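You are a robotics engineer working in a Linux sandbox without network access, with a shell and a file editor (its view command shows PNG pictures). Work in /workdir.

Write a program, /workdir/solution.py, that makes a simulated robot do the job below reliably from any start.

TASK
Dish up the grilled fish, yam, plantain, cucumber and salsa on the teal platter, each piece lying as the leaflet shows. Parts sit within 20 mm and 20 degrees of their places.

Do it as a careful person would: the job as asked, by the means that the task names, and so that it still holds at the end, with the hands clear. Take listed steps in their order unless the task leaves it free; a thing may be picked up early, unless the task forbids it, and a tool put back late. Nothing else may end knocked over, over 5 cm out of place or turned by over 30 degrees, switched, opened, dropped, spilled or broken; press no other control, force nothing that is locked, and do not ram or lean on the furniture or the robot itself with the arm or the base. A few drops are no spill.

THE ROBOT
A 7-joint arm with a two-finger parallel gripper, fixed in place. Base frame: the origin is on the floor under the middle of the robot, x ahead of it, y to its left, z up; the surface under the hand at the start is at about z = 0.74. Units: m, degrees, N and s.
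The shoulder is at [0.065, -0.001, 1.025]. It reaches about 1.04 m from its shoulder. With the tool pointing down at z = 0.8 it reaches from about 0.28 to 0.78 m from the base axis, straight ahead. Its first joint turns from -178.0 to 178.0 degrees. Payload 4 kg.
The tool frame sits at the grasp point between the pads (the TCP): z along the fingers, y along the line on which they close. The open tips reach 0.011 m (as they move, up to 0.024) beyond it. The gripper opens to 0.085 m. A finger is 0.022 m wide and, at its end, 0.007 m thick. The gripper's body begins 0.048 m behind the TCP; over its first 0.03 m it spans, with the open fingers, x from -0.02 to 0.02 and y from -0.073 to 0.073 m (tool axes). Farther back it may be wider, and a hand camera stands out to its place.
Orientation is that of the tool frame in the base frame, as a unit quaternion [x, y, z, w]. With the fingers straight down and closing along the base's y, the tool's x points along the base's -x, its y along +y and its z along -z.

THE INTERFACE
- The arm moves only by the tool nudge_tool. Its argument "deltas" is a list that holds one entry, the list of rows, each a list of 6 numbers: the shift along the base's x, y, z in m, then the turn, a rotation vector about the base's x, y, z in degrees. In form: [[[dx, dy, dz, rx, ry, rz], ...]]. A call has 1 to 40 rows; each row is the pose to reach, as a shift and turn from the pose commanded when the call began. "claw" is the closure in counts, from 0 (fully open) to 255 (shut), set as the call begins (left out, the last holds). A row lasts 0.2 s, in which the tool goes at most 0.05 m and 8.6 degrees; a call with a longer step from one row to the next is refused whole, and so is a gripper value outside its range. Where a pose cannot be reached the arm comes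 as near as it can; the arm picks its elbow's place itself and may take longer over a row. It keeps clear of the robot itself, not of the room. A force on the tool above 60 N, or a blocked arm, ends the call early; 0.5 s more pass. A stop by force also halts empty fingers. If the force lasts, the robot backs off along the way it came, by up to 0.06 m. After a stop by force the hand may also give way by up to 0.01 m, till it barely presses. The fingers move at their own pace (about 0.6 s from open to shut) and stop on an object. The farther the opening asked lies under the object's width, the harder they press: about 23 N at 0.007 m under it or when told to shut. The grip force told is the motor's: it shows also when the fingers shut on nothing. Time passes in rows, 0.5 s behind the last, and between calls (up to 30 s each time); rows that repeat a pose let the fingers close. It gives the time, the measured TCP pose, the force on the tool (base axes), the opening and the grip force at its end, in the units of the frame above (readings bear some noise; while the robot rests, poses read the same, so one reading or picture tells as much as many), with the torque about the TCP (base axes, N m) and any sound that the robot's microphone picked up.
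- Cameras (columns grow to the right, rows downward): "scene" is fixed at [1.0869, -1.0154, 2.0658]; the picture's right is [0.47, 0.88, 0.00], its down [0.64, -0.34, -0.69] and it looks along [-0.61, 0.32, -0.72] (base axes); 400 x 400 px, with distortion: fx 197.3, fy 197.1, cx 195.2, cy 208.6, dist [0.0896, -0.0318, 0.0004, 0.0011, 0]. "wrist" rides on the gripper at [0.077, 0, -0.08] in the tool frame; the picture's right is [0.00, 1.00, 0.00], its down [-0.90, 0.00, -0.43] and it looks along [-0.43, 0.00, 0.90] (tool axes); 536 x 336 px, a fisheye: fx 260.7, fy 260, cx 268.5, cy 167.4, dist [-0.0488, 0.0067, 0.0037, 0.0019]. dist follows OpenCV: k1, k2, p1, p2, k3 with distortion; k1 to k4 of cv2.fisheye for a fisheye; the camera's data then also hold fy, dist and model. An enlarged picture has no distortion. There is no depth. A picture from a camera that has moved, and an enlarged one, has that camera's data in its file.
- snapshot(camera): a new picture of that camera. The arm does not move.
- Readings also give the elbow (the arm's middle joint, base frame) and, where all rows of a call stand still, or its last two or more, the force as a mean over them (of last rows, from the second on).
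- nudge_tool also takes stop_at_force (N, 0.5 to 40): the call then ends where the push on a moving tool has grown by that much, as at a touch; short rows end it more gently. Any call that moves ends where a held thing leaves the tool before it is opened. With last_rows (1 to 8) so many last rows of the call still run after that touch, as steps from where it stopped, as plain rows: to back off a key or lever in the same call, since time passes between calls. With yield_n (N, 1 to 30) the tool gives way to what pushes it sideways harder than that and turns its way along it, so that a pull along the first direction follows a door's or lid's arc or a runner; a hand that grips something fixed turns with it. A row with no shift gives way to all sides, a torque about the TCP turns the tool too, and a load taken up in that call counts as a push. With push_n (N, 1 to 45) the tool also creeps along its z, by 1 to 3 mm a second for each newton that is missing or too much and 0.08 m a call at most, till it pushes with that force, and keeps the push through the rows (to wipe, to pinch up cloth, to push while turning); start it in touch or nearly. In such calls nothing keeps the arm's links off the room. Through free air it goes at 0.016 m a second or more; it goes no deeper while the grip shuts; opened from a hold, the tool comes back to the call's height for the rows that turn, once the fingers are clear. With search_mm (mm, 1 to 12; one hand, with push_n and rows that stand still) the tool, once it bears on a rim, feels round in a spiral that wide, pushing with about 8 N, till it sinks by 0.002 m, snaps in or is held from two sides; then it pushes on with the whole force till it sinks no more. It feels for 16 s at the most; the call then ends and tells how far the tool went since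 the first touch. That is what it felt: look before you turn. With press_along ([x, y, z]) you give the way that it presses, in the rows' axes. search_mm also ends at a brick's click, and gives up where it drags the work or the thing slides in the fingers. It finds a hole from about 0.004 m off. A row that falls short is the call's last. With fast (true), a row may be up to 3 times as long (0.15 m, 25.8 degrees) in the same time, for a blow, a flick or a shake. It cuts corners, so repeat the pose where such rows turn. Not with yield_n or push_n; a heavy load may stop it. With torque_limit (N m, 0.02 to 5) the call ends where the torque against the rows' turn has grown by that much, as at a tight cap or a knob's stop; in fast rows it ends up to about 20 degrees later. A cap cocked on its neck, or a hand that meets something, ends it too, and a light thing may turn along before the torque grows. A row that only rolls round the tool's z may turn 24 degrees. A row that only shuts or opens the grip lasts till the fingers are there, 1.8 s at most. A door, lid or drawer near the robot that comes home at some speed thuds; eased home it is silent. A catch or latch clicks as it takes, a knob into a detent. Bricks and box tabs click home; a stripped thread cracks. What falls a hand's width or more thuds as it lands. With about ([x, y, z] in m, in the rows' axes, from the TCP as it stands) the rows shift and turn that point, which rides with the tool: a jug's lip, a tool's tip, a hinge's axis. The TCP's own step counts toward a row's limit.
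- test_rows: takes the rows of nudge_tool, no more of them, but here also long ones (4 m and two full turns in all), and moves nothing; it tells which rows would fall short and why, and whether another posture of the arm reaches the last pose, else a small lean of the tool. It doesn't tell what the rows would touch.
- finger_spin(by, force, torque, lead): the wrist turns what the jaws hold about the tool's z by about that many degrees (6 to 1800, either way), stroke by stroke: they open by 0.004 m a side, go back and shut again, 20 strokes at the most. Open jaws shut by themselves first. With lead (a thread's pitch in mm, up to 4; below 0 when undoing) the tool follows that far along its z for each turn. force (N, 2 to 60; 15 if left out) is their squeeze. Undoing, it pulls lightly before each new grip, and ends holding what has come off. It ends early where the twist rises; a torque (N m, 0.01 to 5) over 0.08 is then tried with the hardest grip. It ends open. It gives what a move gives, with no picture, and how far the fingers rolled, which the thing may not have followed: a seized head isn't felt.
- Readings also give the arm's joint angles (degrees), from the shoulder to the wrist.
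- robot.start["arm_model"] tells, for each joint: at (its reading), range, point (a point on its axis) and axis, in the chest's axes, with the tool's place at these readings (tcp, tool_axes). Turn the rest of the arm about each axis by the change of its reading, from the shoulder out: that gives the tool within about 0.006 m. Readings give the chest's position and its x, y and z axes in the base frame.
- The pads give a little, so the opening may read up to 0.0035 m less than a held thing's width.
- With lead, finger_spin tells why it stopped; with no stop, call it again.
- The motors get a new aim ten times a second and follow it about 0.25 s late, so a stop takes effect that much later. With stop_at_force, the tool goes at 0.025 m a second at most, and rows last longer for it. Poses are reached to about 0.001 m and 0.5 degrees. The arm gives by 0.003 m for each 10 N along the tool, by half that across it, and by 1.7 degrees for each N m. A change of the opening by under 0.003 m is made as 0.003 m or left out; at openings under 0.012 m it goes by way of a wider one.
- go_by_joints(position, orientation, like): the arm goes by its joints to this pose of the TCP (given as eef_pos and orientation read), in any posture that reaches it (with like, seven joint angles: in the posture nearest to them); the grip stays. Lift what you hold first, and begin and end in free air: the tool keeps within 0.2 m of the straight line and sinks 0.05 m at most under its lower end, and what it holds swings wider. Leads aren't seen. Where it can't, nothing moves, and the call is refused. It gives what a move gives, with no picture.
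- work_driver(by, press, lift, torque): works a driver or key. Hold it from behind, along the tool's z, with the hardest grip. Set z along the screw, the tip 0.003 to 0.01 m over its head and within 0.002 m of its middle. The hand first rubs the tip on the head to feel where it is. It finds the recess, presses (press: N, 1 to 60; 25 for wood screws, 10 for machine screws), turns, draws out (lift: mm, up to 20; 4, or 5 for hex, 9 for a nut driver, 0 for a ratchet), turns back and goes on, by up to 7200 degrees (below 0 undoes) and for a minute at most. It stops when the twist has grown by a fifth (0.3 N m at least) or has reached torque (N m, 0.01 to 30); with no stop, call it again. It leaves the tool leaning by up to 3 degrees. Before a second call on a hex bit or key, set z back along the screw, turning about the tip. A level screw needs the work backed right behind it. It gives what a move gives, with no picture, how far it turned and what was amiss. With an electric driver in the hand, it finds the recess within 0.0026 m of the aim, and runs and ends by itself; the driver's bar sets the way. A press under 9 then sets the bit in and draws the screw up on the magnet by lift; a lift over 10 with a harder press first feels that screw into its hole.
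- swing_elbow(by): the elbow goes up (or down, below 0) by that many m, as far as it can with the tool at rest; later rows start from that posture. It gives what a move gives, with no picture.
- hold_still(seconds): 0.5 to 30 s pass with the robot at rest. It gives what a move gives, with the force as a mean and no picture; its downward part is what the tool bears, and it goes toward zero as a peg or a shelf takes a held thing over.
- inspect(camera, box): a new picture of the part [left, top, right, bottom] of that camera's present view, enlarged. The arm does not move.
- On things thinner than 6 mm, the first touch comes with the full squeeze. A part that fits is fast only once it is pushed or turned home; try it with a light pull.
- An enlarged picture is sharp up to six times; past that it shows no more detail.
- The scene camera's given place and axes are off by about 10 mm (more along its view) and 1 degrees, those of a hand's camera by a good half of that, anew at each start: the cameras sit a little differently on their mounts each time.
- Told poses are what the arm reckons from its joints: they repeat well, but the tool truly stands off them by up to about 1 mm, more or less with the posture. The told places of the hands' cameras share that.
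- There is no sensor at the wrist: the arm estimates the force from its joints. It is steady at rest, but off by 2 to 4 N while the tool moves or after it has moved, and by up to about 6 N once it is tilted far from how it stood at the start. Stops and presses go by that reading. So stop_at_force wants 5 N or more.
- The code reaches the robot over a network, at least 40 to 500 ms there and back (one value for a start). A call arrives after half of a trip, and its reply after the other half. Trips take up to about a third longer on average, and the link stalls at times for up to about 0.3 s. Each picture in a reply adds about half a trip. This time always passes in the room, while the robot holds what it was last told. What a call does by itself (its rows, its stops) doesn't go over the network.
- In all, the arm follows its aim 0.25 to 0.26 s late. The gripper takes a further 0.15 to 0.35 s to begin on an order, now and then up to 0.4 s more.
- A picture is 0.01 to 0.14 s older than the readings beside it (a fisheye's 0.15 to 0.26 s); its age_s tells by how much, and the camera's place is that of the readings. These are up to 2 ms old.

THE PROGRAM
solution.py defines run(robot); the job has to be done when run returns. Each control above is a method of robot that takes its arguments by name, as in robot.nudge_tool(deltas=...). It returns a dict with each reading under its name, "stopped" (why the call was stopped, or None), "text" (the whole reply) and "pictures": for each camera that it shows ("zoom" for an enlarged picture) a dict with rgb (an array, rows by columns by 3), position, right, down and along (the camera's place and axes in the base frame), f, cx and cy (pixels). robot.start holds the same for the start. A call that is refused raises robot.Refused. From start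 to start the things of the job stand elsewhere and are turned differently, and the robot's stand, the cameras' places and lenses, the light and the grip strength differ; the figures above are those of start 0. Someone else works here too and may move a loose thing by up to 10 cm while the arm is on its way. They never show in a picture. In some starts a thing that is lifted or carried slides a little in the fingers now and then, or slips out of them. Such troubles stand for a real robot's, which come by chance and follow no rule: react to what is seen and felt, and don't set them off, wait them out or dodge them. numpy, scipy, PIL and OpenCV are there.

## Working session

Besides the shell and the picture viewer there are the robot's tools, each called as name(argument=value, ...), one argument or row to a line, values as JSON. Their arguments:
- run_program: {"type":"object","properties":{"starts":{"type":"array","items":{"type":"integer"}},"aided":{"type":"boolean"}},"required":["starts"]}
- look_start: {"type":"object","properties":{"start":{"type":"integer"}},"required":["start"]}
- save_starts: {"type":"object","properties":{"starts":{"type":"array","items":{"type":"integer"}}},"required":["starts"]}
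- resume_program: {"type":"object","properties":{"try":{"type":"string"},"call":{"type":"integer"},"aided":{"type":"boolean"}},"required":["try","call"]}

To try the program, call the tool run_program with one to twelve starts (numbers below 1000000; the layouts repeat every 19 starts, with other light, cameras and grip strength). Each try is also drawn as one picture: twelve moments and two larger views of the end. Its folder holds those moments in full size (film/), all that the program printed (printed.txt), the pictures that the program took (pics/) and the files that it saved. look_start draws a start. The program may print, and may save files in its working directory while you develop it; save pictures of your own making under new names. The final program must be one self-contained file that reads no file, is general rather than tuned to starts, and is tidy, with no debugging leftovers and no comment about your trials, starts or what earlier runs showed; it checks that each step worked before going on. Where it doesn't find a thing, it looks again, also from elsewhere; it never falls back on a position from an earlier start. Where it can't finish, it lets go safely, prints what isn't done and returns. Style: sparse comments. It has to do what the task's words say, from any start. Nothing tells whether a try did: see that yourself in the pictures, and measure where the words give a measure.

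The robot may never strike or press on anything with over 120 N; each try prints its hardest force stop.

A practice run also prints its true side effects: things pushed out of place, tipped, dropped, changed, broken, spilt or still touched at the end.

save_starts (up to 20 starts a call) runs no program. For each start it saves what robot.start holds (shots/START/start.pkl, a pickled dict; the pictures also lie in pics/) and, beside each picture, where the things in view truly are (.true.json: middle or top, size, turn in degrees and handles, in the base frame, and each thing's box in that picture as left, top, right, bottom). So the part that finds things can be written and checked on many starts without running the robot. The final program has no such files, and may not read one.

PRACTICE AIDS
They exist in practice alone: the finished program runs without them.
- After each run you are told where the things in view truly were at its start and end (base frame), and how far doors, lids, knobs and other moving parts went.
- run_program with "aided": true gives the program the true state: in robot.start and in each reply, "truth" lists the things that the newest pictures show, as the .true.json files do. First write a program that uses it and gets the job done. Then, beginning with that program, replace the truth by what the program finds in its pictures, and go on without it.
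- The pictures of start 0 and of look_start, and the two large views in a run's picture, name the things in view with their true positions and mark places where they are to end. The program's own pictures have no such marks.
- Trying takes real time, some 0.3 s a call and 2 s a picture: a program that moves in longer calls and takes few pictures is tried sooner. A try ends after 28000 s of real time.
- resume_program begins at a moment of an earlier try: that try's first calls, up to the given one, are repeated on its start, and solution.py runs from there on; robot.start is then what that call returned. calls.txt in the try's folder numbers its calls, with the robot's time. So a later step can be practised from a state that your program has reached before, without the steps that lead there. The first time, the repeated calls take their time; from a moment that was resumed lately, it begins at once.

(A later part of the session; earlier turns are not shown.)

```bash
cd /workdir; cat src/c_table.py src/d_plan.py
```

```text
# ---------------------------------------------------------------- what is known of the table

@dataclass(eq=False)
class Piece:
    kind: str
    pose: np.ndarray
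    grain: float = np.inf  # size of a pixel in the view that gave the pose
    sightings: list = field(default_factory=list)
    misses: list = field(default_factory=list)  # hand poses that failed to take it

    def covers(self, point, margin):
        return inside(FOOD[self.kind].outline, to_local(self.pose, point[:2])) > -margin


@dataclass
class Table:
    z: float = TABLE_Z
    mount: np.ndarray = field(default_factory=lambda: np.zeros(6))
    dishes: dict = field(default_factory=dict)
    leaflet: np.ndarray = None
    pieces: list = field(default_factory=list)

    def base(self, point):
        """Height of what a piece at this point lies on."""
        return self.z + max([0] + [DISHES[kind].floor for kind, pose in self.dishes.items()
                                   if inside(DISHES[kind].outline, to_local(pose, point[:2])) > 0])

    def count(self, kind):
        return sum(piece.kind == kind for piece in self.pieces)

    def slot(self, place):
        platter = self.dishes["platter"]
        return np.r_[to_world(platter, place[:2]), platter[2] + place[2]]

    def obstacles(self, without=None):
        """Points on everything that stands up from the table."""
        clouds = [np.zeros((0, 3))]
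        for piece in self.pieces:
            if piece is not without:
                shape, base = FOOD[piece.kind], self.base(piece.pose)
                for share, z in ((1, shape.edge_z / 2), (1, shape.edge_z), (0.8, shape.height), (0.4, shape.height)):
                    clouds.append(at_height(to_world(piece.pose, share * shape.outline), base + z))
        for kind, pose in self.dishes.items():
            shape = DISHES[kind]
            halfway = (shape.height + shape.floor) / 2
            for inset, z in ((0, halfway), (0, shape.height), (0.004, shape.height), (0.004 + shape.wall / 2, halfway)):
                clouds.append(at_height(to_world(pose, shape.outline - inset * normals(shape.outline)), self.z + z))
        if self.leaflet is not None:
            half, margin = LEAFLET_HALF + 0.012, 0.01
            top = patch(-half, half, -margin, LEAFLET_DEPTH + margin, 0.012)
            heights = np.minimum(LEAFLET_SLOPE * (top[:, 1] + margin), LEAFLET_HEIGHT) + margin
            clouds.append(at_height(to_world(self.leaflet, top), self.z + heights))
            ends = np.abs(top[:, 0]) > half - 0.01
            for share in np.arange(0.1, 1, 0.1):
                clouds.append(at_height(to_world(self.leaflet, top[ends]), self.z + share * heights[ends]))
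        return np.vstack(clouds)

    def locate(self, kind, views):
        """Find a dish anew in these views; tells whether it was found."""
        rough, score = find_dish(views, kind, self.z)
        fits = [(fit_outline(view, kind, rough, self.z, (0.018, 0.005, 0.0015)), view) for view in views]
        (pose, edges, share), view = max(fits, key=lambda fit: fit[0][1] * fit[0][2] ** 2)
        if score < 0.4 or edges < 0.25 or share < 0.5:
            return False
        if kind == "platter":
            floor = self.z + DISHES[kind].floor
            this, other = [fit_circle(view, to_world(pose, side * np.array(RING)), RING_RADIUS, floor, 0.008)[1]
                           for side in (1, -1)]
            if abs(this - other) < 0.12:
                return False
            pose[2] += 180 * (other > this)
        self.dishes[kind] = pose
        return True

    def shifted(self, kind, view):
        """Whether the view shows that the dish is no longer where it was."""
        _, edges, share = fit_outline(view, kind, self.dishes[kind], self.z, (0.002,))
        return share > 0.3 and edges < 0.15

    def in_sight(self, view, kind, pose):
        z = self.base(pose) + FOOD[kind].edge_z
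        ray = np.linspace(view.origin, (*pose[:2], z), 40)
        if np.linalg.norm(pose[:2] - view.origin[:2]) > 1.1 * (view.origin[2] - z):
            return False
        if self.leaflet is not None:
            x, y = to_local(self.leaflet, ray[:, :2]).T
            top = self.z + np.minimum(LEAFLET_SLOPE * (y + 0.01), LEAFLET_HEIGHT + 0.01)
            if np.any((np.abs(x) < LEAFLET_HALF + 0.015) & (y < LEAFLET_DEPTH) & (ray[:, 2] < top)):
                return False
        return view.sees(at_height(to_world(pose, FOOD[kind].outline), z)).mean() > 0.85

    def detect(self, view):
        """The pieces that this view shows. Those already known need less evidence."""
        found = []
        for kind, shape in FOOD.items():
            new = candidates(view, kind, view.origin, 1.3 * (view.origin[2] - self.z), self.z + 0.004)
            known = [piece.pose for piece in self.pieces if piece.kind == kind]
            for seed, credit in [(pose, 0) for pose in new] + [(pose, 0.12) for pose in known]:
                if not self.in_sight(view, kind, seed):
                    continue
                base = self.base(seed)
                pose, score, _ = fit_outline(view, kind, seed, base, (0.008, 0.003, 0.001))
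                if score + credit > shape.least and could_be(kind, *colour_of(view, kind, pose, base)[0]):
                    found.append((score - shape.least, Piece(kind, pose, view.grain(base))))
        kept = []
        for _, piece in sorted(found, key=lambda item: -item[0]):
            if not any(piece.covers(other.pose, 0.006) or other.covers(piece.pose, 0.006) for other in kept):
                kept.append(piece)
        return kept

    def update(self, view):
        """Bring the pieces in line with a view; gives those that it shows."""
        shown = []
        for seen in self.detect(view):
            same = [piece for piece in self.pieces if piece.kind == seen.kind and piece not in shown
                    and np.linalg.norm(piece.pose[:2] - seen.pose[:2]) < 0.024]
            piece = same[0] if same else seen
            if seen.grain < 1.3 * piece.grain or np.linalg.norm(piece.pose[:2] - seen.pose[:2]) > 0.004:
                piece.pose, piece.grain = seen.pose, seen.grain
            z = self.base(seen.pose) + FOOD[seen.kind].edge_z
            piece.sightings.append((view, view.project(at_height(seen.pose[:2], z))))
            shown.append(piece)
        self.pieces = shown + [piece for piece in self.pieces if piece not in shown
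                               and not self.in_sight(view, piece.kind, piece.pose)
                               and not any(other.covers(piece.pose, 0.003) for other in shown)]
        return shown

    def calibrate(self):
        """Find the camera's mount and the table's height at which all sightings of each piece agree."""
        marks = [piece for piece in self.pieces if len(piece.sightings) > 1]
        views = list({id(view): view for piece in marks for view, _ in piece.sightings}.values())
        heights = np.array([self.base(piece.pose) - self.z + FOOD[piece.kind].edge_z for piece in marks])
        scale = np.array([0.005, 0.005, 0.01, 0.01, 0.01, 0.01, 0.001])

        def misfit(values):
            for view in views:
                view.aim(values[:6] * scale[:6])
            points = at_height(values[7:].reshape(-1, 2) / 1000, TABLE_Z + values[6] * scale[6] + heights)
            errors = [view.project(point) - pixel for point, piece in zip(points, marks)
                      for view, pixel in piece.sightings]
            return np.r_[0.5 * values[:7], np.ravel(errors)]

        guess = np.r_[np.r_[self.mount, self.z - TABLE_Z] / scale, 1000 * np.ravel([p.pose[:2] for p in marks])]
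        values = least_squares(misfit, guess, loss="soft_l1", f_scale=0.7, max_nfev=25).x
        misfit(values)
        self.mount, self.z = values[:6] * scale[:6], TABLE_Z + values[6] * scale[6]
        for piece, place in zip(marks, values[7:].reshape(-1, 2)):
            piece.pose[:2] = place / 1000

# ---------------------------------------------------------------- planning
# A hand pose is (x, y, z, heading, lean): the heading is the way to the camera's side,
# and with a positive lean the fingers point that way.

SHOULDER = np.array([0.06, 0.0, 1.025])
UPPER_ARM, FOREARM, WRIST_TO_TCP = 0.4208, 0.3143, 0.3095
CAMERA_AT, CAMERA_ALONG = np.array([0.077, 0.0, -0.08]), np.array([-0.43, 0.0, 0.90])
OPEN = 0.0853
UP = np.array([0.0, 0.0, 1.0, 0.0, 0.0])


def azimuth(point):
    return np.degrees(np.arctan2(point[1], point[0] - SHOULDER[0]))


def radius_of(point):
    return np.linalg.norm(point[:2] - SHOULDER[:2])


def polar(radius, angle):
    return SHOULDER[:2] + radius * unit(angle)


def hand_axes(hand):
    (x, y), (c, s) = unit(hand[3]), unit(hand[4])
    return np.array([[c * x, y, s * x], [c * y, -x, s * y], [s, 0, -c]])


def leeway(hand):
    """How far within the arm's limits a pose is: 0 at a limit, 1 or more at ease."""
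    fingers = hand_axes(hand)[:, 2]
    wrist = hand[:3] - WRIST_TO_TCP * fingers
    distance, out = np.linalg.norm(wrist - SHOULDER), radius_of(wrist)
    droop = np.clip((distance ** 2 + FOREARM ** 2 - UPPER_ARM ** 2) / (2 * distance * FOREARM), -1, 1)
    pitch = np.arctan2(wrist[2] - SHOULDER[2], out) - np.arccos(droop)
    forearm = np.append(np.cos(pitch) * unit(azimuth(wrist)), np.sin(pitch))
    bend = np.degrees(np.arccos(np.clip(forearm @ fingers, -1, 1)))
    return min((0.728 - distance) / 0.04, (distance - 0.265) / 0.06, (out - 0.15) / 0.08,
               (115 - bend) / 20, (172 - abs(hand[3] - azimuth(wrist))) / 60)


def gap(local, boxes):
    """Least distance from the points to the boxes (x0, y0, z0, x1, y1, z1), mirrored in y."""
    if len(local) == 0:
        return np.inf
    local = np.column_stack([local[:, 0], np.abs(local[:, 1]), local[:, 2]])
    beyond = np.maximum(boxes[:, None, :3] - local, local - boxes[:, None, 3:])
    return (np.linalg.norm(np.maximum(beyond, 0), axis=2) + np.minimum(beyond.max(2), 0)).min()


def clearance(points, hand, opening, stroke=0.0):
    """Least distance of the points from the hand, whose fingers each close by the stroke."""
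    tip, half = tip_reach(opening - 2 * stroke), opening / 2
    boxes = np.array([
        [-0.011, half - stroke, tip - 0.04, 0.011, half + 0.007, tip],
        [-0.0075, half, tip - 0.04, 0.0075, half + 0.0145, tip - 0.006],
        [-0.02, -1, -0.08, 0.02, half + 0.033, tip - 0.038],
        [-0.02, -1, -0.08, 0.02, 0.073, -0.048],
        [-0.05, -1, -0.36, 0.05, 0.05, -0.078],
        [0.02, -1, -0.14, 0.105, 0.05, -0.055],
    ])
    local = (points - hand[:3]) @ hand_axes(hand)
    return gap(local[(np.abs(local[:, :2]) < [0.13, 0.1]).all(1)], boxes)


def near(points, centre, radius):
    """The points that a hand over the centre could meet; it may lean out farther higher up."""
    return points[np.linalg.norm(points[:, :2] - centre[:2], axis=1) < radius + 2 * (points[:, 2] - TABLE_Z)]


@dataclass
class Hold:
    """How a piece sits in the hand."""
    kind: str
    pose: np.ndarray       # under the TCP, with x along the heading
    depth: float           # from the TCP down to its foot
    lean: float
    width: float
    cost: float

    def hand_for(self, pose, base):
        heading = azimuth(pose) + wrap(pose[2] - self.pose[2] - azimuth(pose))
        return np.array([*(pose[:2] - turned(self.pose[:2], heading)), base + self.depth, heading, self.lean])

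    def under(self, hand):
        """The piece's pose and the height of its foot."""
        return np.r_[hand[:2] + turned(self.pose[:2], hand[3]), hand[3] + self.pose[2]], hand[2] - self.depth

    def clearance(self, points, hand):
        pose, foot = self.under(hand)
        shape = FOOD[self.kind]
        length, width = shape.outline.max(0)
        local = np.c_[to_local(pose, points[:, :2]), points[:, 2] - foot]
        return gap(local, np.array([[-length, -1, 0, length, width, shape.height]]))


def holds(kind):
    """The ways to hold a piece, the best first. Each choice comes with its cost."""
    shape = FOOD[kind]
    turns = {"fish": [(0, 0), (180, 0)],
             "plantain": [(0, 0), (90, 5), (75, 6), (105, 6), (60, 8), (120, 8)]}.get(kind, [(0, 0)])
    rises = {"salsa": [(0, 0)], "fish": [(0, 0), (0.002, 0.8)]}.get(
        kind, [(0, 0), (0.002, 0.8), (0.0045, 3), (0.007, 6.5)])
    shifts = [(0, 0)] if kind in ("salsa", "fish") else [(0, 0), (0.005, 2), (-0.005, 2)]
    found = []
    for (turn, awkward), (rise, shallow), (shift, lopsided), lean in product(turns, rises, shifts, range(-24, 49, 6)):
        width = shape.width if turn % 180 == 0 else np.ptp(turned(shape.outline, turn)[:, 1])
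        tip, (c, s) = tip_reach(width), unit(abs(lean))
        # Put the middle of the pad, at the height where it meets the piece, on the grip point.
        meets = max(shape.edge_z - shape.tip_z - rise - 0.003, 0.006)
        back = meets * s / c
        middle = (min(meets * c / max(s, 1e-6), 0.022 / c - back) - back) / 2
        ahead = shift + np.sign(lean) * (tip * s - 0.011 * c + middle)
        pose = np.r_[[ahead, 0] - turned([shape.grip_x, 0], turn), turn]
        cost = awkward + shallow + lopsided + (lean / 14 if lean > 0 else -lean / 9) * (2 if turn % 180 else 1)
        found.append(Hold(kind, pose, shape.tip_z + rise + tip * c + 0.011 * s, lean, width, cost))
    return sorted(found, key=lambda hold: hold.cost)


@dataclass
class Stance:
    hand: np.ndarray
    opening: float
    cost: float


NO_STANCE = Stance(None, OPEN, np.inf)


def risk(room):
    return 20 * np.exp(-room / 0.002)


def stances(hold, pose, base, heading=None):
    """The hand poses within reach that put the held piece at this pose, each with its effort."""
    for turn in np.arange(0, 360, FOOD[hold.kind].period or 10):
        hand = hold.hand_for(pose + [0, 0, turn], base)
        ease = min(leeway(hand), leeway(hand + 0.05 * UP))
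        twist = abs(hand[3] - (azimuth(hand) if heading is None else heading))
        if ease > 0.2:
            yield hand, 2 * max(0, 1 - ease) ** 2 + twist / 200


def taking(hold, piece, base, points):
    best = NO_STANCE
    for hand, effort in stances(hold, piece.pose, base):
        effort += sum(5 * np.exp(-np.sum(((hand - miss)[2:] / [0.004, 15, 9]) ** 2)) for miss in piece.misses)
        for play in (0.01, 0.007, 0.005, 0.0035):
            if effort + risk(play) < best.cost:
                opening = min(hold.width + 2 * play, OPEN)
                room = clearance(points, hand, opening, play)
                if room > 0.0005 and effort + risk(play) + risk(room) < best.cost:
                    best = Stance(hand, opening, effort + risk(play) + risk(room))
    return best


def leaving(hold, target, base, points, heading=None):
    best = NO_STANCE
    for hand, effort in stances(hold, target, base, heading):
        room = clearance(points, hand, hold.width) if effort < best.cost else 0
        for play in (0.005, 0.003) if room > 0.001 else ():
            opening = min(hold.width + 2 * play, OPEN)
            cost = effort + risk(room) + 0.2 * (risk(play) + risk(clearance(points, hand, opening, play)))
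            if cost < best.cost:
                best = Stance(hand, opening, cost)
    return best


@dataclass
class Transfer:
    piece: Piece
    target: np.ndarray
    cost: float
    hold: Hold = None
    take: Stance = None


def plan_transfer(table, piece, target, limit=np.inf):
    """The hold that serves best both to take the piece and to leave it at the target."""
    points = table.obstacles(without=piece)
    here, there = near(points, piece.pose, 0.09), near(points, target, 0.09)
    best = Transfer(piece, target, limit)
    for hold in holds(piece.kind):
        if hold.cost > best.cost:
            break
        take = taking(hold, piece, table.base(piece.pose), here)
        if hold.cost + take.cost < best.cost:
            cost = hold.cost + take.cost + leaving(hold, target, table.base(target), there).cost
            if cost < best.cost:
                best = Transfer(piece, target, cost, hold, take)
    return best


def plan_parking(table, piece, target, limit=np.inf):
    """A transfer to a free spot on a tray, from which the piece can go on to the target, if it has one."""
    points = table.obstacles(without=piece)
    spots = []
    for kind, pose in table.dishes.items():
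        length, width = DISHES[kind].outline.max(0) - 0.03
        for place, turn in product(patch(-length, length, -width, width, 0.0165), (0, 90, 180, 270)):
            spot = np.r_[to_world(pose, place), pose[2] + turn]
            if turn < (FOOD[piece.kind].period or 1) and (kind != "platter" or len(table.dishes) == 1):
                room = room_at(piece.kind, spot, near(points, spot, 0.1))
                if room > 0.008:
                    spots.append((abs(radius_of(spot) - 0.55) / 10 - min(room, 0.03), spot))
    best = Transfer(piece, target, limit)
    for _, spot in sorted(spots, key=lambda item: item[0])[:8]:
        first = plan_transfer(table, piece, spot, best.cost - 3)
        if first.hold and target is not None:
            others = replace(table, pieces=[other for other in table.pieces if other is not piece])
            first.cost += plan_transfer(others, Piece(piece.kind, spot), target, best.cost).cost
        if first.hold and first.cost + 2 < best.cost:
            best = replace(first, cost=first.cost + 2)
    return best


def room_at(kind, pose, points):
    """The gap, seen from above, between a piece at this pose and the points."""
    local = to_local(pose, points[:, :2])
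    outline = FOOD[kind].outline
    local = local[(np.abs(local) < outline.max(0) + 0.03).all(1)]
    if len(local) == 0:
        return 0.03
    offsets = local[:, None] - outline
    distances = np.linalg.norm(offsets, axis=2)
    nearest = distances.argmin(1)
    side = (offsets[np.arange(len(local)), nearest] * normals(outline)[nearest]).sum(1)
    return (distances.min(1) * np.sign(side)).min()


def steps_between(start, end, shift, turn):
    return max(np.linalg.norm(end[:3] - start[:3]) / shift, np.linalg.norm(end[3:] - start[3:]) / turn)


def route(start, goal, points, opening, hold=None):
    """Corners of the lowest clear way from start to a pose at or straight above the goal."""
    def clear(a, b):
        for hand in np.linspace(a, b, int(steps_between(a, b, 0.012, 6)) + 2):
            if leeway(hand) < 0 or clearance(points, hand, opening) < 0.008:
                return False
            if hold and hold.clearance(near(points, hand, 0.1), hand) < 0.008:
                return False
        return True

    lowest = min(start[2], goal[2]) if hold is None else max(start[2], goal[2]) + 0.015
    for level in lowest + np.array([0, 0.008, 0.016, 0.025, 0.04, 0.07, 0.12, 0.2, 0.3]):
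        first, last = (end + max(level - end[2], 0) * UP for end in (start, goal))
        if not clear(first, first) or not clear(last, last):
            continue
        middle = (first + last) / 2
        chord, arc = radius_of(middle), (radius_of(first) + radius_of(last)) / 2
        if clear(first, last):
            return [first, last]
        for radius in (arc, chord - 0.05, chord - 0.1, chord - 0.18, arc + 0.08):
            via = np.r_[polar(radius, (azimuth(first) + azimuth(last)) / 2), middle[2:]]
            if clear(first, via) and clear(via, last):
                return [first, via, last]
    return None


def vantage(point, distance, heading, lean, points):
    """A clear pose, near this heading and lean, from which the camera sees the point above the fingers."""
    wishes = product(azimuth(point) + np.arange(-150, 151, 10), range(-12, 61, 6), (1, 1.25, 0.8))
    wishes = [(heading, lean, 1), *wishes]
    sight = CAMERA_ALONG + [0.06, 0, 0.03]
    for turn, tilt, scale in sorted(wishes, key=lambda wish: abs(wish[0] - heading) / 4 + abs(wish[1] - lean)
                                    + 80 * abs(wish[2] - 1)):
        hand = np.array([*point, turn, tilt])
        hand[:3] -= hand_axes(hand) @ (CAMERA_AT + scale * distance * sight)
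        if leeway(hand) > 0.2 and clearance(points, hand, OPEN) > 0.015:
            return hand
    return None
```

```bash
cd /workdir; cat src/e_arm.py src/f_job.py; cat tmp/debug.py tmp/build.sh
```

```text
# ---------------------------------------------------------------- moving

class Setback(Exception):
    """A step didn't work."""


class Arm:
    def __init__(self, robot):
        self.robot = robot
        self.reading = robot.start
        self.commanded = self.at
        self.heading = azimuth(self.at) + self.reading["joint angles"][6]
        self.heading = self.pose[3]

    @property
    def at(self):
        return np.array(self.reading["eef_pos"])

    @property
    def opening(self):
        return self.reading["gripper_width"]

    @property
    def gripping(self):
        return self.reading["gripper_force"] > 2.0

    @property
    def pose(self):
        x, y, z = Rotation.from_quat(self.reading["orientation"]).as_matrix().T
        heading = np.degrees(np.arctan2(y[0], -y[1]))
        return np.r_[self.at, self.heading + wrap(heading - self.heading), np.degrees(np.arctan2(x[2], -z[2]))]

    def send(self, poses, **options):
        """One call through these poses; tells whether it ran to its end."""
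        back = Rotation.from_quat(self.reading["orientation"]).inv()
        rows = [[*(pose[:3] - self.commanded), *(Rotation.from_matrix(hand_axes(pose)) * back).as_rotvec(degrees=True)]
                for pose in poses]
        self.reading = self.robot.nudge_tool(deltas=[np.round(rows, 5).tolist()], **options)
        self.heading = self.pose[3]
        arrived = not self.reading["stopped"] and np.linalg.norm(self.at - poses[-1][:3]) < 0.006
        self.commanded = 0.7 * poses[-1][:3] + 0.3 * self.at if arrived else self.at
        return arrived

    def move(self, corners, step=0.04, opening=None):
        """Go through the corners, easing in and out, and come to rest at the last."""
        options = {} if opening is None else {"claw": claw_for(opening)}
        poses = [self.pose]
        for corner in corners:
            start, steps = poses[-1], steps_between(poses[-1], corner, step, 170 * step)
            if steps > 0.05 or len(poses) == 1:
                count = int(np.ceil(steps)) + 2
                shares = np.cumsum(np.minimum(np.minimum(np.arange(count) + 1, count - np.arange(count)), 3))
                poses += [start + (corner - start) * share / shares[-1] for share in shares] + [corner]
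        poses = poses[1:] + [corners[-1]]
        while poses:
            count = min(sum(1 for _ in takewhile(lambda pose: abs(pose[3] - self.heading) < 160, poses)), 40)
            if not self.send(poses[:count], **options):
                raise Setback(f"the arm stopped short ({self.reading['stopped']})")
            poses = poses[count:]

    def lower(self, goal, allowance):
        """Go gently down to the goal; tells whether nothing was in the way before the last allowance."""
        met = np.inf
        for _ in range(3):
            start = np.r_[self.at, goal[3:]]
            self.send(np.linspace(start, goal, min(int((start[2] - goal[2]) / 0.0035) + 3, 40))[1:], stop_at_force=6)
            left = self.at[2] - goal[2]
            if left < allowance or abs(left - met) < 0.002:
                break
            met = left
            self.move([self.pose + 0.005 * UP])
        return left < allowance

    def set_fingers(self, opening):
        self.reading = self.robot.nudge_tool(deltas=[[[0.0] * 6] * 2], claw=claw_for(opening))

    def grip(self, width):
        """Close just far enough to hold a piece of about this width; tells whether one is held."""
        for squeeze in (0.0035, 0.0068, 0.0101):
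            self.set_fingers(width - squeeze)
            if self.reading["gripper_force"] > 5.5:
                return True
        return False


def claw_for(opening):
    return int(np.clip(round(255 * (1 - opening / OPEN)), 0, 255))

# ---------------------------------------------------------------- the job

class Cook:
    def __init__(self, robot):
        self.robot = robot
        self.arm = Arm(robot)
        self.table = Table()
        self.hold = None
        self.taken_from = None
        self.expected = len(RECIPE)

    # Getting about and looking

    def travel(self, goal, opening=None, step=0.04):
        """Go to the goal; with a piece in the hand, stop above it."""
        way = route(self.arm.pose, goal, self.table.obstacles(), max(self.arm.opening, opening or 0), self.hold)
        if way is None:
            raise Setback("no clear way")
        self.arm.move(way if self.hold else way + [goal], 0.03 if self.hold else step, opening)

    def view(self):
        return View(self.robot.snapshot(camera="wrist")["pictures"]["wrist"], self.arm.reading, self.table.mount)

    def view_of(self, point, distance, heading=None, lean=24):
        heading = azimuth(point) if heading is None else heading
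        hand = vantage((*point[:2], self.table.z + 0.02), distance, heading, lean, self.table.obstacles())
        if hand is None:
            raise Setback("no place to look from")
        self.travel(hand, None if self.hold else OPEN)
        return self.view()

    def look(self, point, distance, heading=None, lean=24):
        """Look at a place and bring the table up to date; gives the pieces seen."""
        view = self.view_of(point, distance, heading, lean)
        if self.follow_dishes(view):
            view = self.view_of(point, distance, heading, lean)
        return self.table.update(view)

    def follow_dishes(self, view):
        """Find again each dish that this view misses; tells whether there was one."""
        missed = [kind for kind in self.table.dishes if self.table.shifted(kind, view)]
        for kind in missed:
            self.find_again(kind)
        return bool(missed)

    def find_again(self, kind):
        old = self.table.dishes[kind]
        for distance, turn, lean in ((0.4, 0, 24), (0.45, 50, 12), (0.45, -50, 12), (0.5, 0, 42)):
            view = self.view_of(old, distance, azimuth(old) + turn, lean)
            if self.table.locate(kind, [view]):
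                if not self.hold:
                    self.table.update(view)
                return
        if kind == "platter":
            raise Setback("the platter isn't in sight")
        del self.table.dishes[kind]

    def overlook(self, angle):
        self.travel(np.r_[polar(0.49, angle), self.table.z + 0.4, angle, 31], OPEN)
        return self.view()

    def survey(self):
        table = self.table
        self.arm.move([np.r_[self.arm.at[:2], table.z + 0.4, self.arm.pose[3:]]])
        first, views = azimuth(self.arm.at), []
        for turn in (0, -35, 35, -70, 70, -105, 105, -17, 17, -52, 52):
            views.append(self.overlook(np.clip(first + turn, -150, 150)))
            if table.locate("platter", views):
                break
        else:
            raise Setback("the platter isn't in sight")
        middle = azimuth(table.dishes["platter"])
        for turn in sorted((-36, 0, 40), key=lambda turn: abs(middle + turn - self.arm.heading)):
            views.append(self.overlook(middle + turn))
        self.take_in(views)
        marks = [piece.pose[:2] for piece in table.pieces if 0.35 < radius_of(piece.pose) < 0.7]
        if marks:
            crowd = max(marks, key=lambda mark: np.exp(-np.sum((marks - mark) ** 2, 1) / 0.02).sum())
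            for turn, lean in ((-100, 0), (0, 18), (100, 0)):
                views.append(self.view_of(crowd, 0.24, azimuth(crowd) + turn, lean))
                table.update(views[-1])
                table.calibrate()
            self.take_in(views)
        self.find_again("platter")

    def take_in(self, views):
        """Build the table afresh from these views."""
        table = self.table
        for view in views:
            view.aim(table.mount)
        for kind in DISHES:
            table.locate(kind, views)
        leaflet, score = find_leaflet(views, table.z, azimuth(table.dishes["platter"]))
        table.leaflet = leaflet if score > 0.45 else None
        table.pieces = []
        for view in views:
            table.update(view)
        table.calibrate()

    def search(self):
        """Look around, from near to far, till no piece is missing."""
        table = self.table
        middle = azimuth(table.dishes["platter"])
        places = [self.arm.at, *table.dishes.values()]
        places += [polar(radius, middle + turn) for turn in (25, 50, 75, 0, -25, -50) for radius in (0.4, 0.75)]
        for turn, lean in ((0, 24), (70, 6)):
            for place in places:
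                if len(table.pieces) >= len(RECIPE) and all(table.count(kind) >= NEEDED[kind] for kind in FOOD):
                    break
                with suppress(Setback):
                    self.look(place, 0.33, azimuth(place) + turn, lean)
        self.expected = min(len(table.pieces), len(RECIPE))

    # Handling one piece

    def take(self, transfer):
        piece, hold, stance = transfer.piece, transfer.hold, transfer.take
        piece.misses.append(stance.hand)
        self.travel(stance.hand + 0.035 * UP, stance.opening)
        if not self.arm.lower(stance.hand, 0.002):
            raise Setback(f"something lies under the fingers at the {piece.kind}")
        if not self.arm.grip(hold.width):
            self.arm.set_fingers(stance.opening)
            raise Setback(f"the fingers missed the {piece.kind}")
        self.hold = replace(hold, width=self.arm.opening + 0.001)
        self.taken_from = piece.pose
        self.table.pieces.remove(piece)

    def stance_to_leave(self, target):
        points = near(self.table.obstacles(), target, 0.09)
        stance = leaving(self.hold, target, self.table.base(target), points, self.arm.heading)
        if stance.hand is None:
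            raise Setback(f"no room to put the {self.hold.kind} down")
        return stance

    def check_hold(self, view):
        """See how the piece now sits in the hand."""
        hand, kind = self.arm.pose, self.hold.kind
        expected, foot = self.hold.under(hand)
        pose, score, _ = fit_outline(view, kind, expected, foot, (0.01, 0.003, 0.001))
        if score > 0.4:
            self.hold.pose = np.r_[turned(pose[:2] - hand[:2], -hand[3]), pose[2] - hand[3]]

    def leave(self, where):
        """Carry the piece to the pose that where() gives, and put it down there."""
        for _ in range(3):
            self.travel(self.stance_to_leave(where()).hand)
            view = self.view()
            self.check_hold(view)
            if not self.table.shifted("platter", view):
                break
            self.find_again("platter")
        stance = self.stance_to_leave(where())
        self.travel(stance.hand)
        if not self.arm.gripping:
            raise Setback(f"the {self.hold.kind} slipped out")
        if not self.arm.lower(stance.hand - 0.001 * UP, 0.008):
            raise Setback(f"something lies under the {self.hold.kind}")
        self.let_go(stance.opening)

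    def let_go(self, opening):
        pose, _ = self.hold.under(self.arm.pose)
        self.arm.set_fingers(opening)
        self.table.pieces.append(Piece(self.hold.kind, pose))
        self.hold = None
        self.arm.move([self.arm.pose + 0.045 * UP], 0.025)

    def look_below(self, distance=0.22):
        heading, lean = self.arm.pose[3:]
        self.look(self.arm.at, distance, heading, np.clip(lean, 12, 30))

    def recover(self):
        """After a setback: put down what is held, lift the hand and see how things lie."""
        if self.hold and self.arm.gripping:
            with suppress(Setback):
                self.leave(lambda: self.taken_from)
        if self.hold and self.arm.gripping:
            self.arm.lower(np.r_[self.arm.at[:2], self.table.z + self.hold.depth, self.arm.pose[3:]], 0.002)
            self.let_go(self.hold.width + 0.008)
        self.hold = None
        self.arm.move([self.arm.pose + max(self.table.z + 0.09 - self.arm.at[2], 0) * UP], 0.025)
        self.look_below(0.3)

    # The recipe

    def off_by(self, piece, place):
        """How far a piece is from a place, as a share of what is allowed."""
        slot, period = self.table.slot(place), FOOD[piece.kind].period
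        turn = abs(wrap(piece.pose[2] - slot[2], period)) if period else 0
        return max(np.linalg.norm(piece.pose[:2] - slot[:2]) / 0.02, turn / 20)

    def lying_at(self, kind, place, share):
        return [piece for piece in self.table.pieces if piece.kind == kind and self.off_by(piece, place) < share]

    def spare(self, kind):
        placed = [piece for other, place in RECIPE if other == kind for piece in self.lying_at(kind, place, 0.8)]
        return [piece for piece in self.table.pieces if piece.kind == kind and piece not in placed]

    def target(self, kind, place, piece=None):
        """The place, shifted a little if a neighbour is too close; None if it is taken up."""
        slot = self.table.slot(place)
        points = near(self.table.obstacles(without=piece), slot, 0.1)
        for shift in sorted(patch(-0.006, 0.006, -0.006, 0.006, 0.002), key=np.linalg.norm):
            if room_at(kind, slot + [*shift, 0], points) > 0.003:
                return slot + [*shift, 0]
        return None

    def next_transfer(self, kind, place, pieces):
        """The best step toward having one of these pieces at the place, and whether it gets it there."""
        table, slot = self.table, self.table.slot(place)
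        best = Transfer(None, slot, np.inf)
        for piece in pieces:
            target = self.target(kind, place, piece)
            if target is not None:
                best = min(best, plan_transfer(table, piece, target, best.cost), key=lambda plan: plan.cost)
        if best.cost < 10:
            return best, True
        if all(self.target(kind, place, piece) is None for piece in pieces):
            blocker = min(table.pieces, key=lambda other: room_at(kind, slot, to_world(other.pose, FOOD[other.kind].outline))
                          + (other in pieces))
            options = [plan_parking(table, blocker, None)]
        else:
            options = [plan_parking(table, piece, slot, best.cost) for piece in ([best.piece] if best.hold else pieces)]
        chosen = min([best, *options], key=lambda plan: plan.cost)
        if chosen.hold is None:
            raise Setback(f"no way to take the {kind}")
        return chosen, chosen is best

    def advance(self, kind, place):
        """Move one piece toward filling the place."""
        def choice():
            on_platter = [piece for piece in self.spare(kind) if self.off_by(piece, place) < 3]
            return self.lying_at(kind, place, 0.8) or on_platter or self.spare(kind)

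        if len(self.table.pieces) < self.expected or not choice():
            self.search()
        if not choice():
            raise Setback(f"no {kind} in sight")
        transfer, _ = self.next_transfer(kind, place, choice())
        piece = transfer.piece
        if piece not in self.look(piece.pose, 0.19, transfer.take.hand[3], np.clip(transfer.hold.lean, 0, 30)):
            raise Setback(f"the {piece.kind} isn't where it was")
        if self.lying_at(kind, place, 0.35):
            return
        transfer, final = self.next_transfer(kind, place, [piece] if piece in choice() else choice())
        if transfer.piece is not piece:
            return
        self.take(transfer)
        if final:
            offset = to_local(self.table.dishes["platter"], transfer.target[:2])
            self.leave(lambda: self.table.slot((*offset, place[2])))
        else:
            self.leave(lambda: transfer.target)
        self.look_below()

    def fill(self, kind, place):
        for attempt in range(8):
            if self.lying_at(kind, place, 0.4 if attempt < 3 else 0.7):
                return
            try:
                self.advance(kind, place)
            except Setback as setback:
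                print("Trying again:", setback)
                with suppress(Setback):
                    self.recover()

    def undone(self):
        return [(kind, place) for kind, place in RECIPE if not self.lying_at(kind, place, 0.7)]

    def dish_up(self):
        for _ in range(3):
            for kind, place in self.undone():
                self.fill(kind, place)
            self.find_again("platter")
            if not self.undone():
                return

    def withdraw(self):
        if self.hold:
            self.recover()
        self.overlook(azimuth(self.arm.at))


NEEDED = Counter(kind for kind, _ in RECIPE)


def run(robot):
    cook = Cook(robot)
    try:
        cook.survey()
        cook.dish_up()
    except (Setback, robot.Refused) as trouble:
        print("Stopped:", trouble)
    with suppress(Setback, robot.Refused):
        cook.withdraw()
    missing = Counter(kind for kind, _ in (cook.undone() if "platter" in cook.table.dishes else RECIPE))
    if missing:
        print("Not done:", ", ".join(f"{count} x {kind}" for kind, count in missing.items()), "not in place")
    else:
        print("All pieces lie on the platter as the leaflet shows.")


# ---- debug harness
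import time as _time
np.set_printoptions(precision=4, suppress=True, linewidth=200)
_KIND={'grilled fish':'fish','salsa pot':'salsa','cucumber slice':'cucumber','plantain slice':'plantain','yam slice':'yam','teal platter':'platter','white tray':'white tray','red tray':'red tray'}
_LOG=[]; _S={'truth':[]}
def _wrap(cls,name,after=None,before=None):
    f=getattr(cls,name)
    def g(self,*a,**k):
        b=before(self,*a,**k) if before else None
        r=f(self,*a,**k)
        if after: after(self,r,b,*a,**k)
        return r
    setattr(cls,name,g)
def _view(self):
    r=self.robot.snapshot(camera='wrist'); _S['truth']=r.get('truth') or []
    v=View(r['pictures']['wrist'],self.arm.reading,self.table.mount); v.n=len(_LOG)
    _LOG.append(dict(pic=r['pictures']['wrist'],p=self.arm.at,q=self.arm.reading['orientation'],w=self.arm.opening,truth=r.get('truth'),mount=self.table.mount,hold=self.hold and self.hold.under(self.arm.pose)+(self.hold.kind,),dishes=dict(self.table.dishes),leaflet=self.table.leaflet,z=self.table.z,tag=''))
    v.truth=_S['truth']; return v
Cook.view=_view
def _err(kind,pose,truth):
    T=[t for t in truth if _KIND.get(t['name'])==kind]
    if not T: return '?'
    t=min(T,key=lambda t:np.linalg.norm(pose[:2]-t['centre'][:2])); per=SHAPES[kind].period
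    return '%.0f'%(np.linalg.norm(pose[:2]-t['centre'][:2])*1e3)+('/%.0f'%wrap(pose[2]-t['yaw'],360 if kind=='platter' else per) if per else '')
_wrap(Table,'update',lambda s,r,b,v:print(' view',v.n,'n=%d'%len(s.pieces),' '.join(p.kind[0]+_err(p.kind,p.pose,v.truth) for p in r),*(['GONE']+[p.kind+str(p.pose) for p in b if p not in s.pieces] if any(p not in s.pieces for p in b) else [])),lambda s,v:list(s.pieces))
_wrap(Table,'calibrate',lambda s,r,b:print(' cal',s.mount*1e3,'%.4f'%s.z))
_wrap(Table,'locate',lambda s,r,b,k,vs:print(' locate',k,r,s.dishes.get(k),r and _err(k,s.dishes[k],sum((v.truth for v in vs),[]))))
def _shift(s,r,b,k,v):
    _,e,sh=fit_outline(v,k,s.dishes[k],s.z,(0.002,))
    if r or (sh>.2 and e<.3): print(' dish',k,v.n,'%.2f %.2f'%(e,sh),r)
_wrap(Table,'shifted',_shift)
_wrap(Cook,'take',lambda s,r,b,t:print(' held w%.4f F%.1f'%(s.arm.opening,s.arm.reading['gripper_force'])),lambda s,t:print('TAKE t=%.0f'%s.arm.reading['time'],t.piece.kind,t.piece.pose,'cost %.1f'%t.cost,'hold',t.hold.pose,t.hold.lean,'%.1f'%t.hold.cost,'hand',t.take.hand,'open %.4f'%t.take.opening))
def _ch(s,r,b,v):
    e,foot=s.hold.under(s.arm.pose); _,sc,sh=fit_outline(v,s.hold.kind,e,foot,(.0005,))
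    T=[t for t in v.truth if _KIND.get(t['name'])==s.hold.kind]; t=min(T,key=lambda t:np.linalg.norm(e[:2]-t['centre'][:2])) if T else None
    print(' inhand',v.n,(s.hold.pose-b)*[1e3,1e3,1],'sc %.2f sh %.2f'%(sc,sh),'F%.1f'%s.arm.reading['gripper_force'],'err',_err(s.hold.kind,e,v.truth),t and 'dz %.1f tilt %s'%((t['foot_top_z'][0]-foot)*1e3,t['tilt']))
_wrap(Cook,'check_hold',_ch,lambda s,v:s.hold.pose.copy())
_wrap(Arm,'lower',lambda s,r,b,g,a:print(' lower',r,(s.at-g[:3])*1e3,bool(s.reading['stopped'])))
def _send(s,r,b,p,**k):
    if not r and not k.get('stop_at_force'): print(' SHORT',s.pose,p[-1],s.reading['joint angles'],s.reading['stopped'])
_wrap(Arm,'send',_send)
_run=run
def run(robot):
    import pickle
    C=[]; init=Cook.__init__
    def i(self,r): init(self,r); C.append(self)
    Cook.__init__=i; t0=_time.process_time()
    try: _run(robot)
    finally: pickle.dump(dict(log=_LOG),open('log.pkl','wb'))
    c=C[0]; print('cpu %.0f'%(_time.process_time()-t0),'off',' '.join(k[0]+'%.0f'%(20*min([c.off_by(p,pl) for p in c.table.pieces if p.kind==k]+[9])) for k,pl in RECIPE))
#!/bin/sh
cd /workdir; cat src/[a-z]_*.py > solution.py
[ "$1" = final ] || cat tmp/debug.py >> solution.py
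python -m pyflakes solution.py 2>/dev/null; python -c "import solution"; rm -rf __pycache__; wc -l solution.py
```

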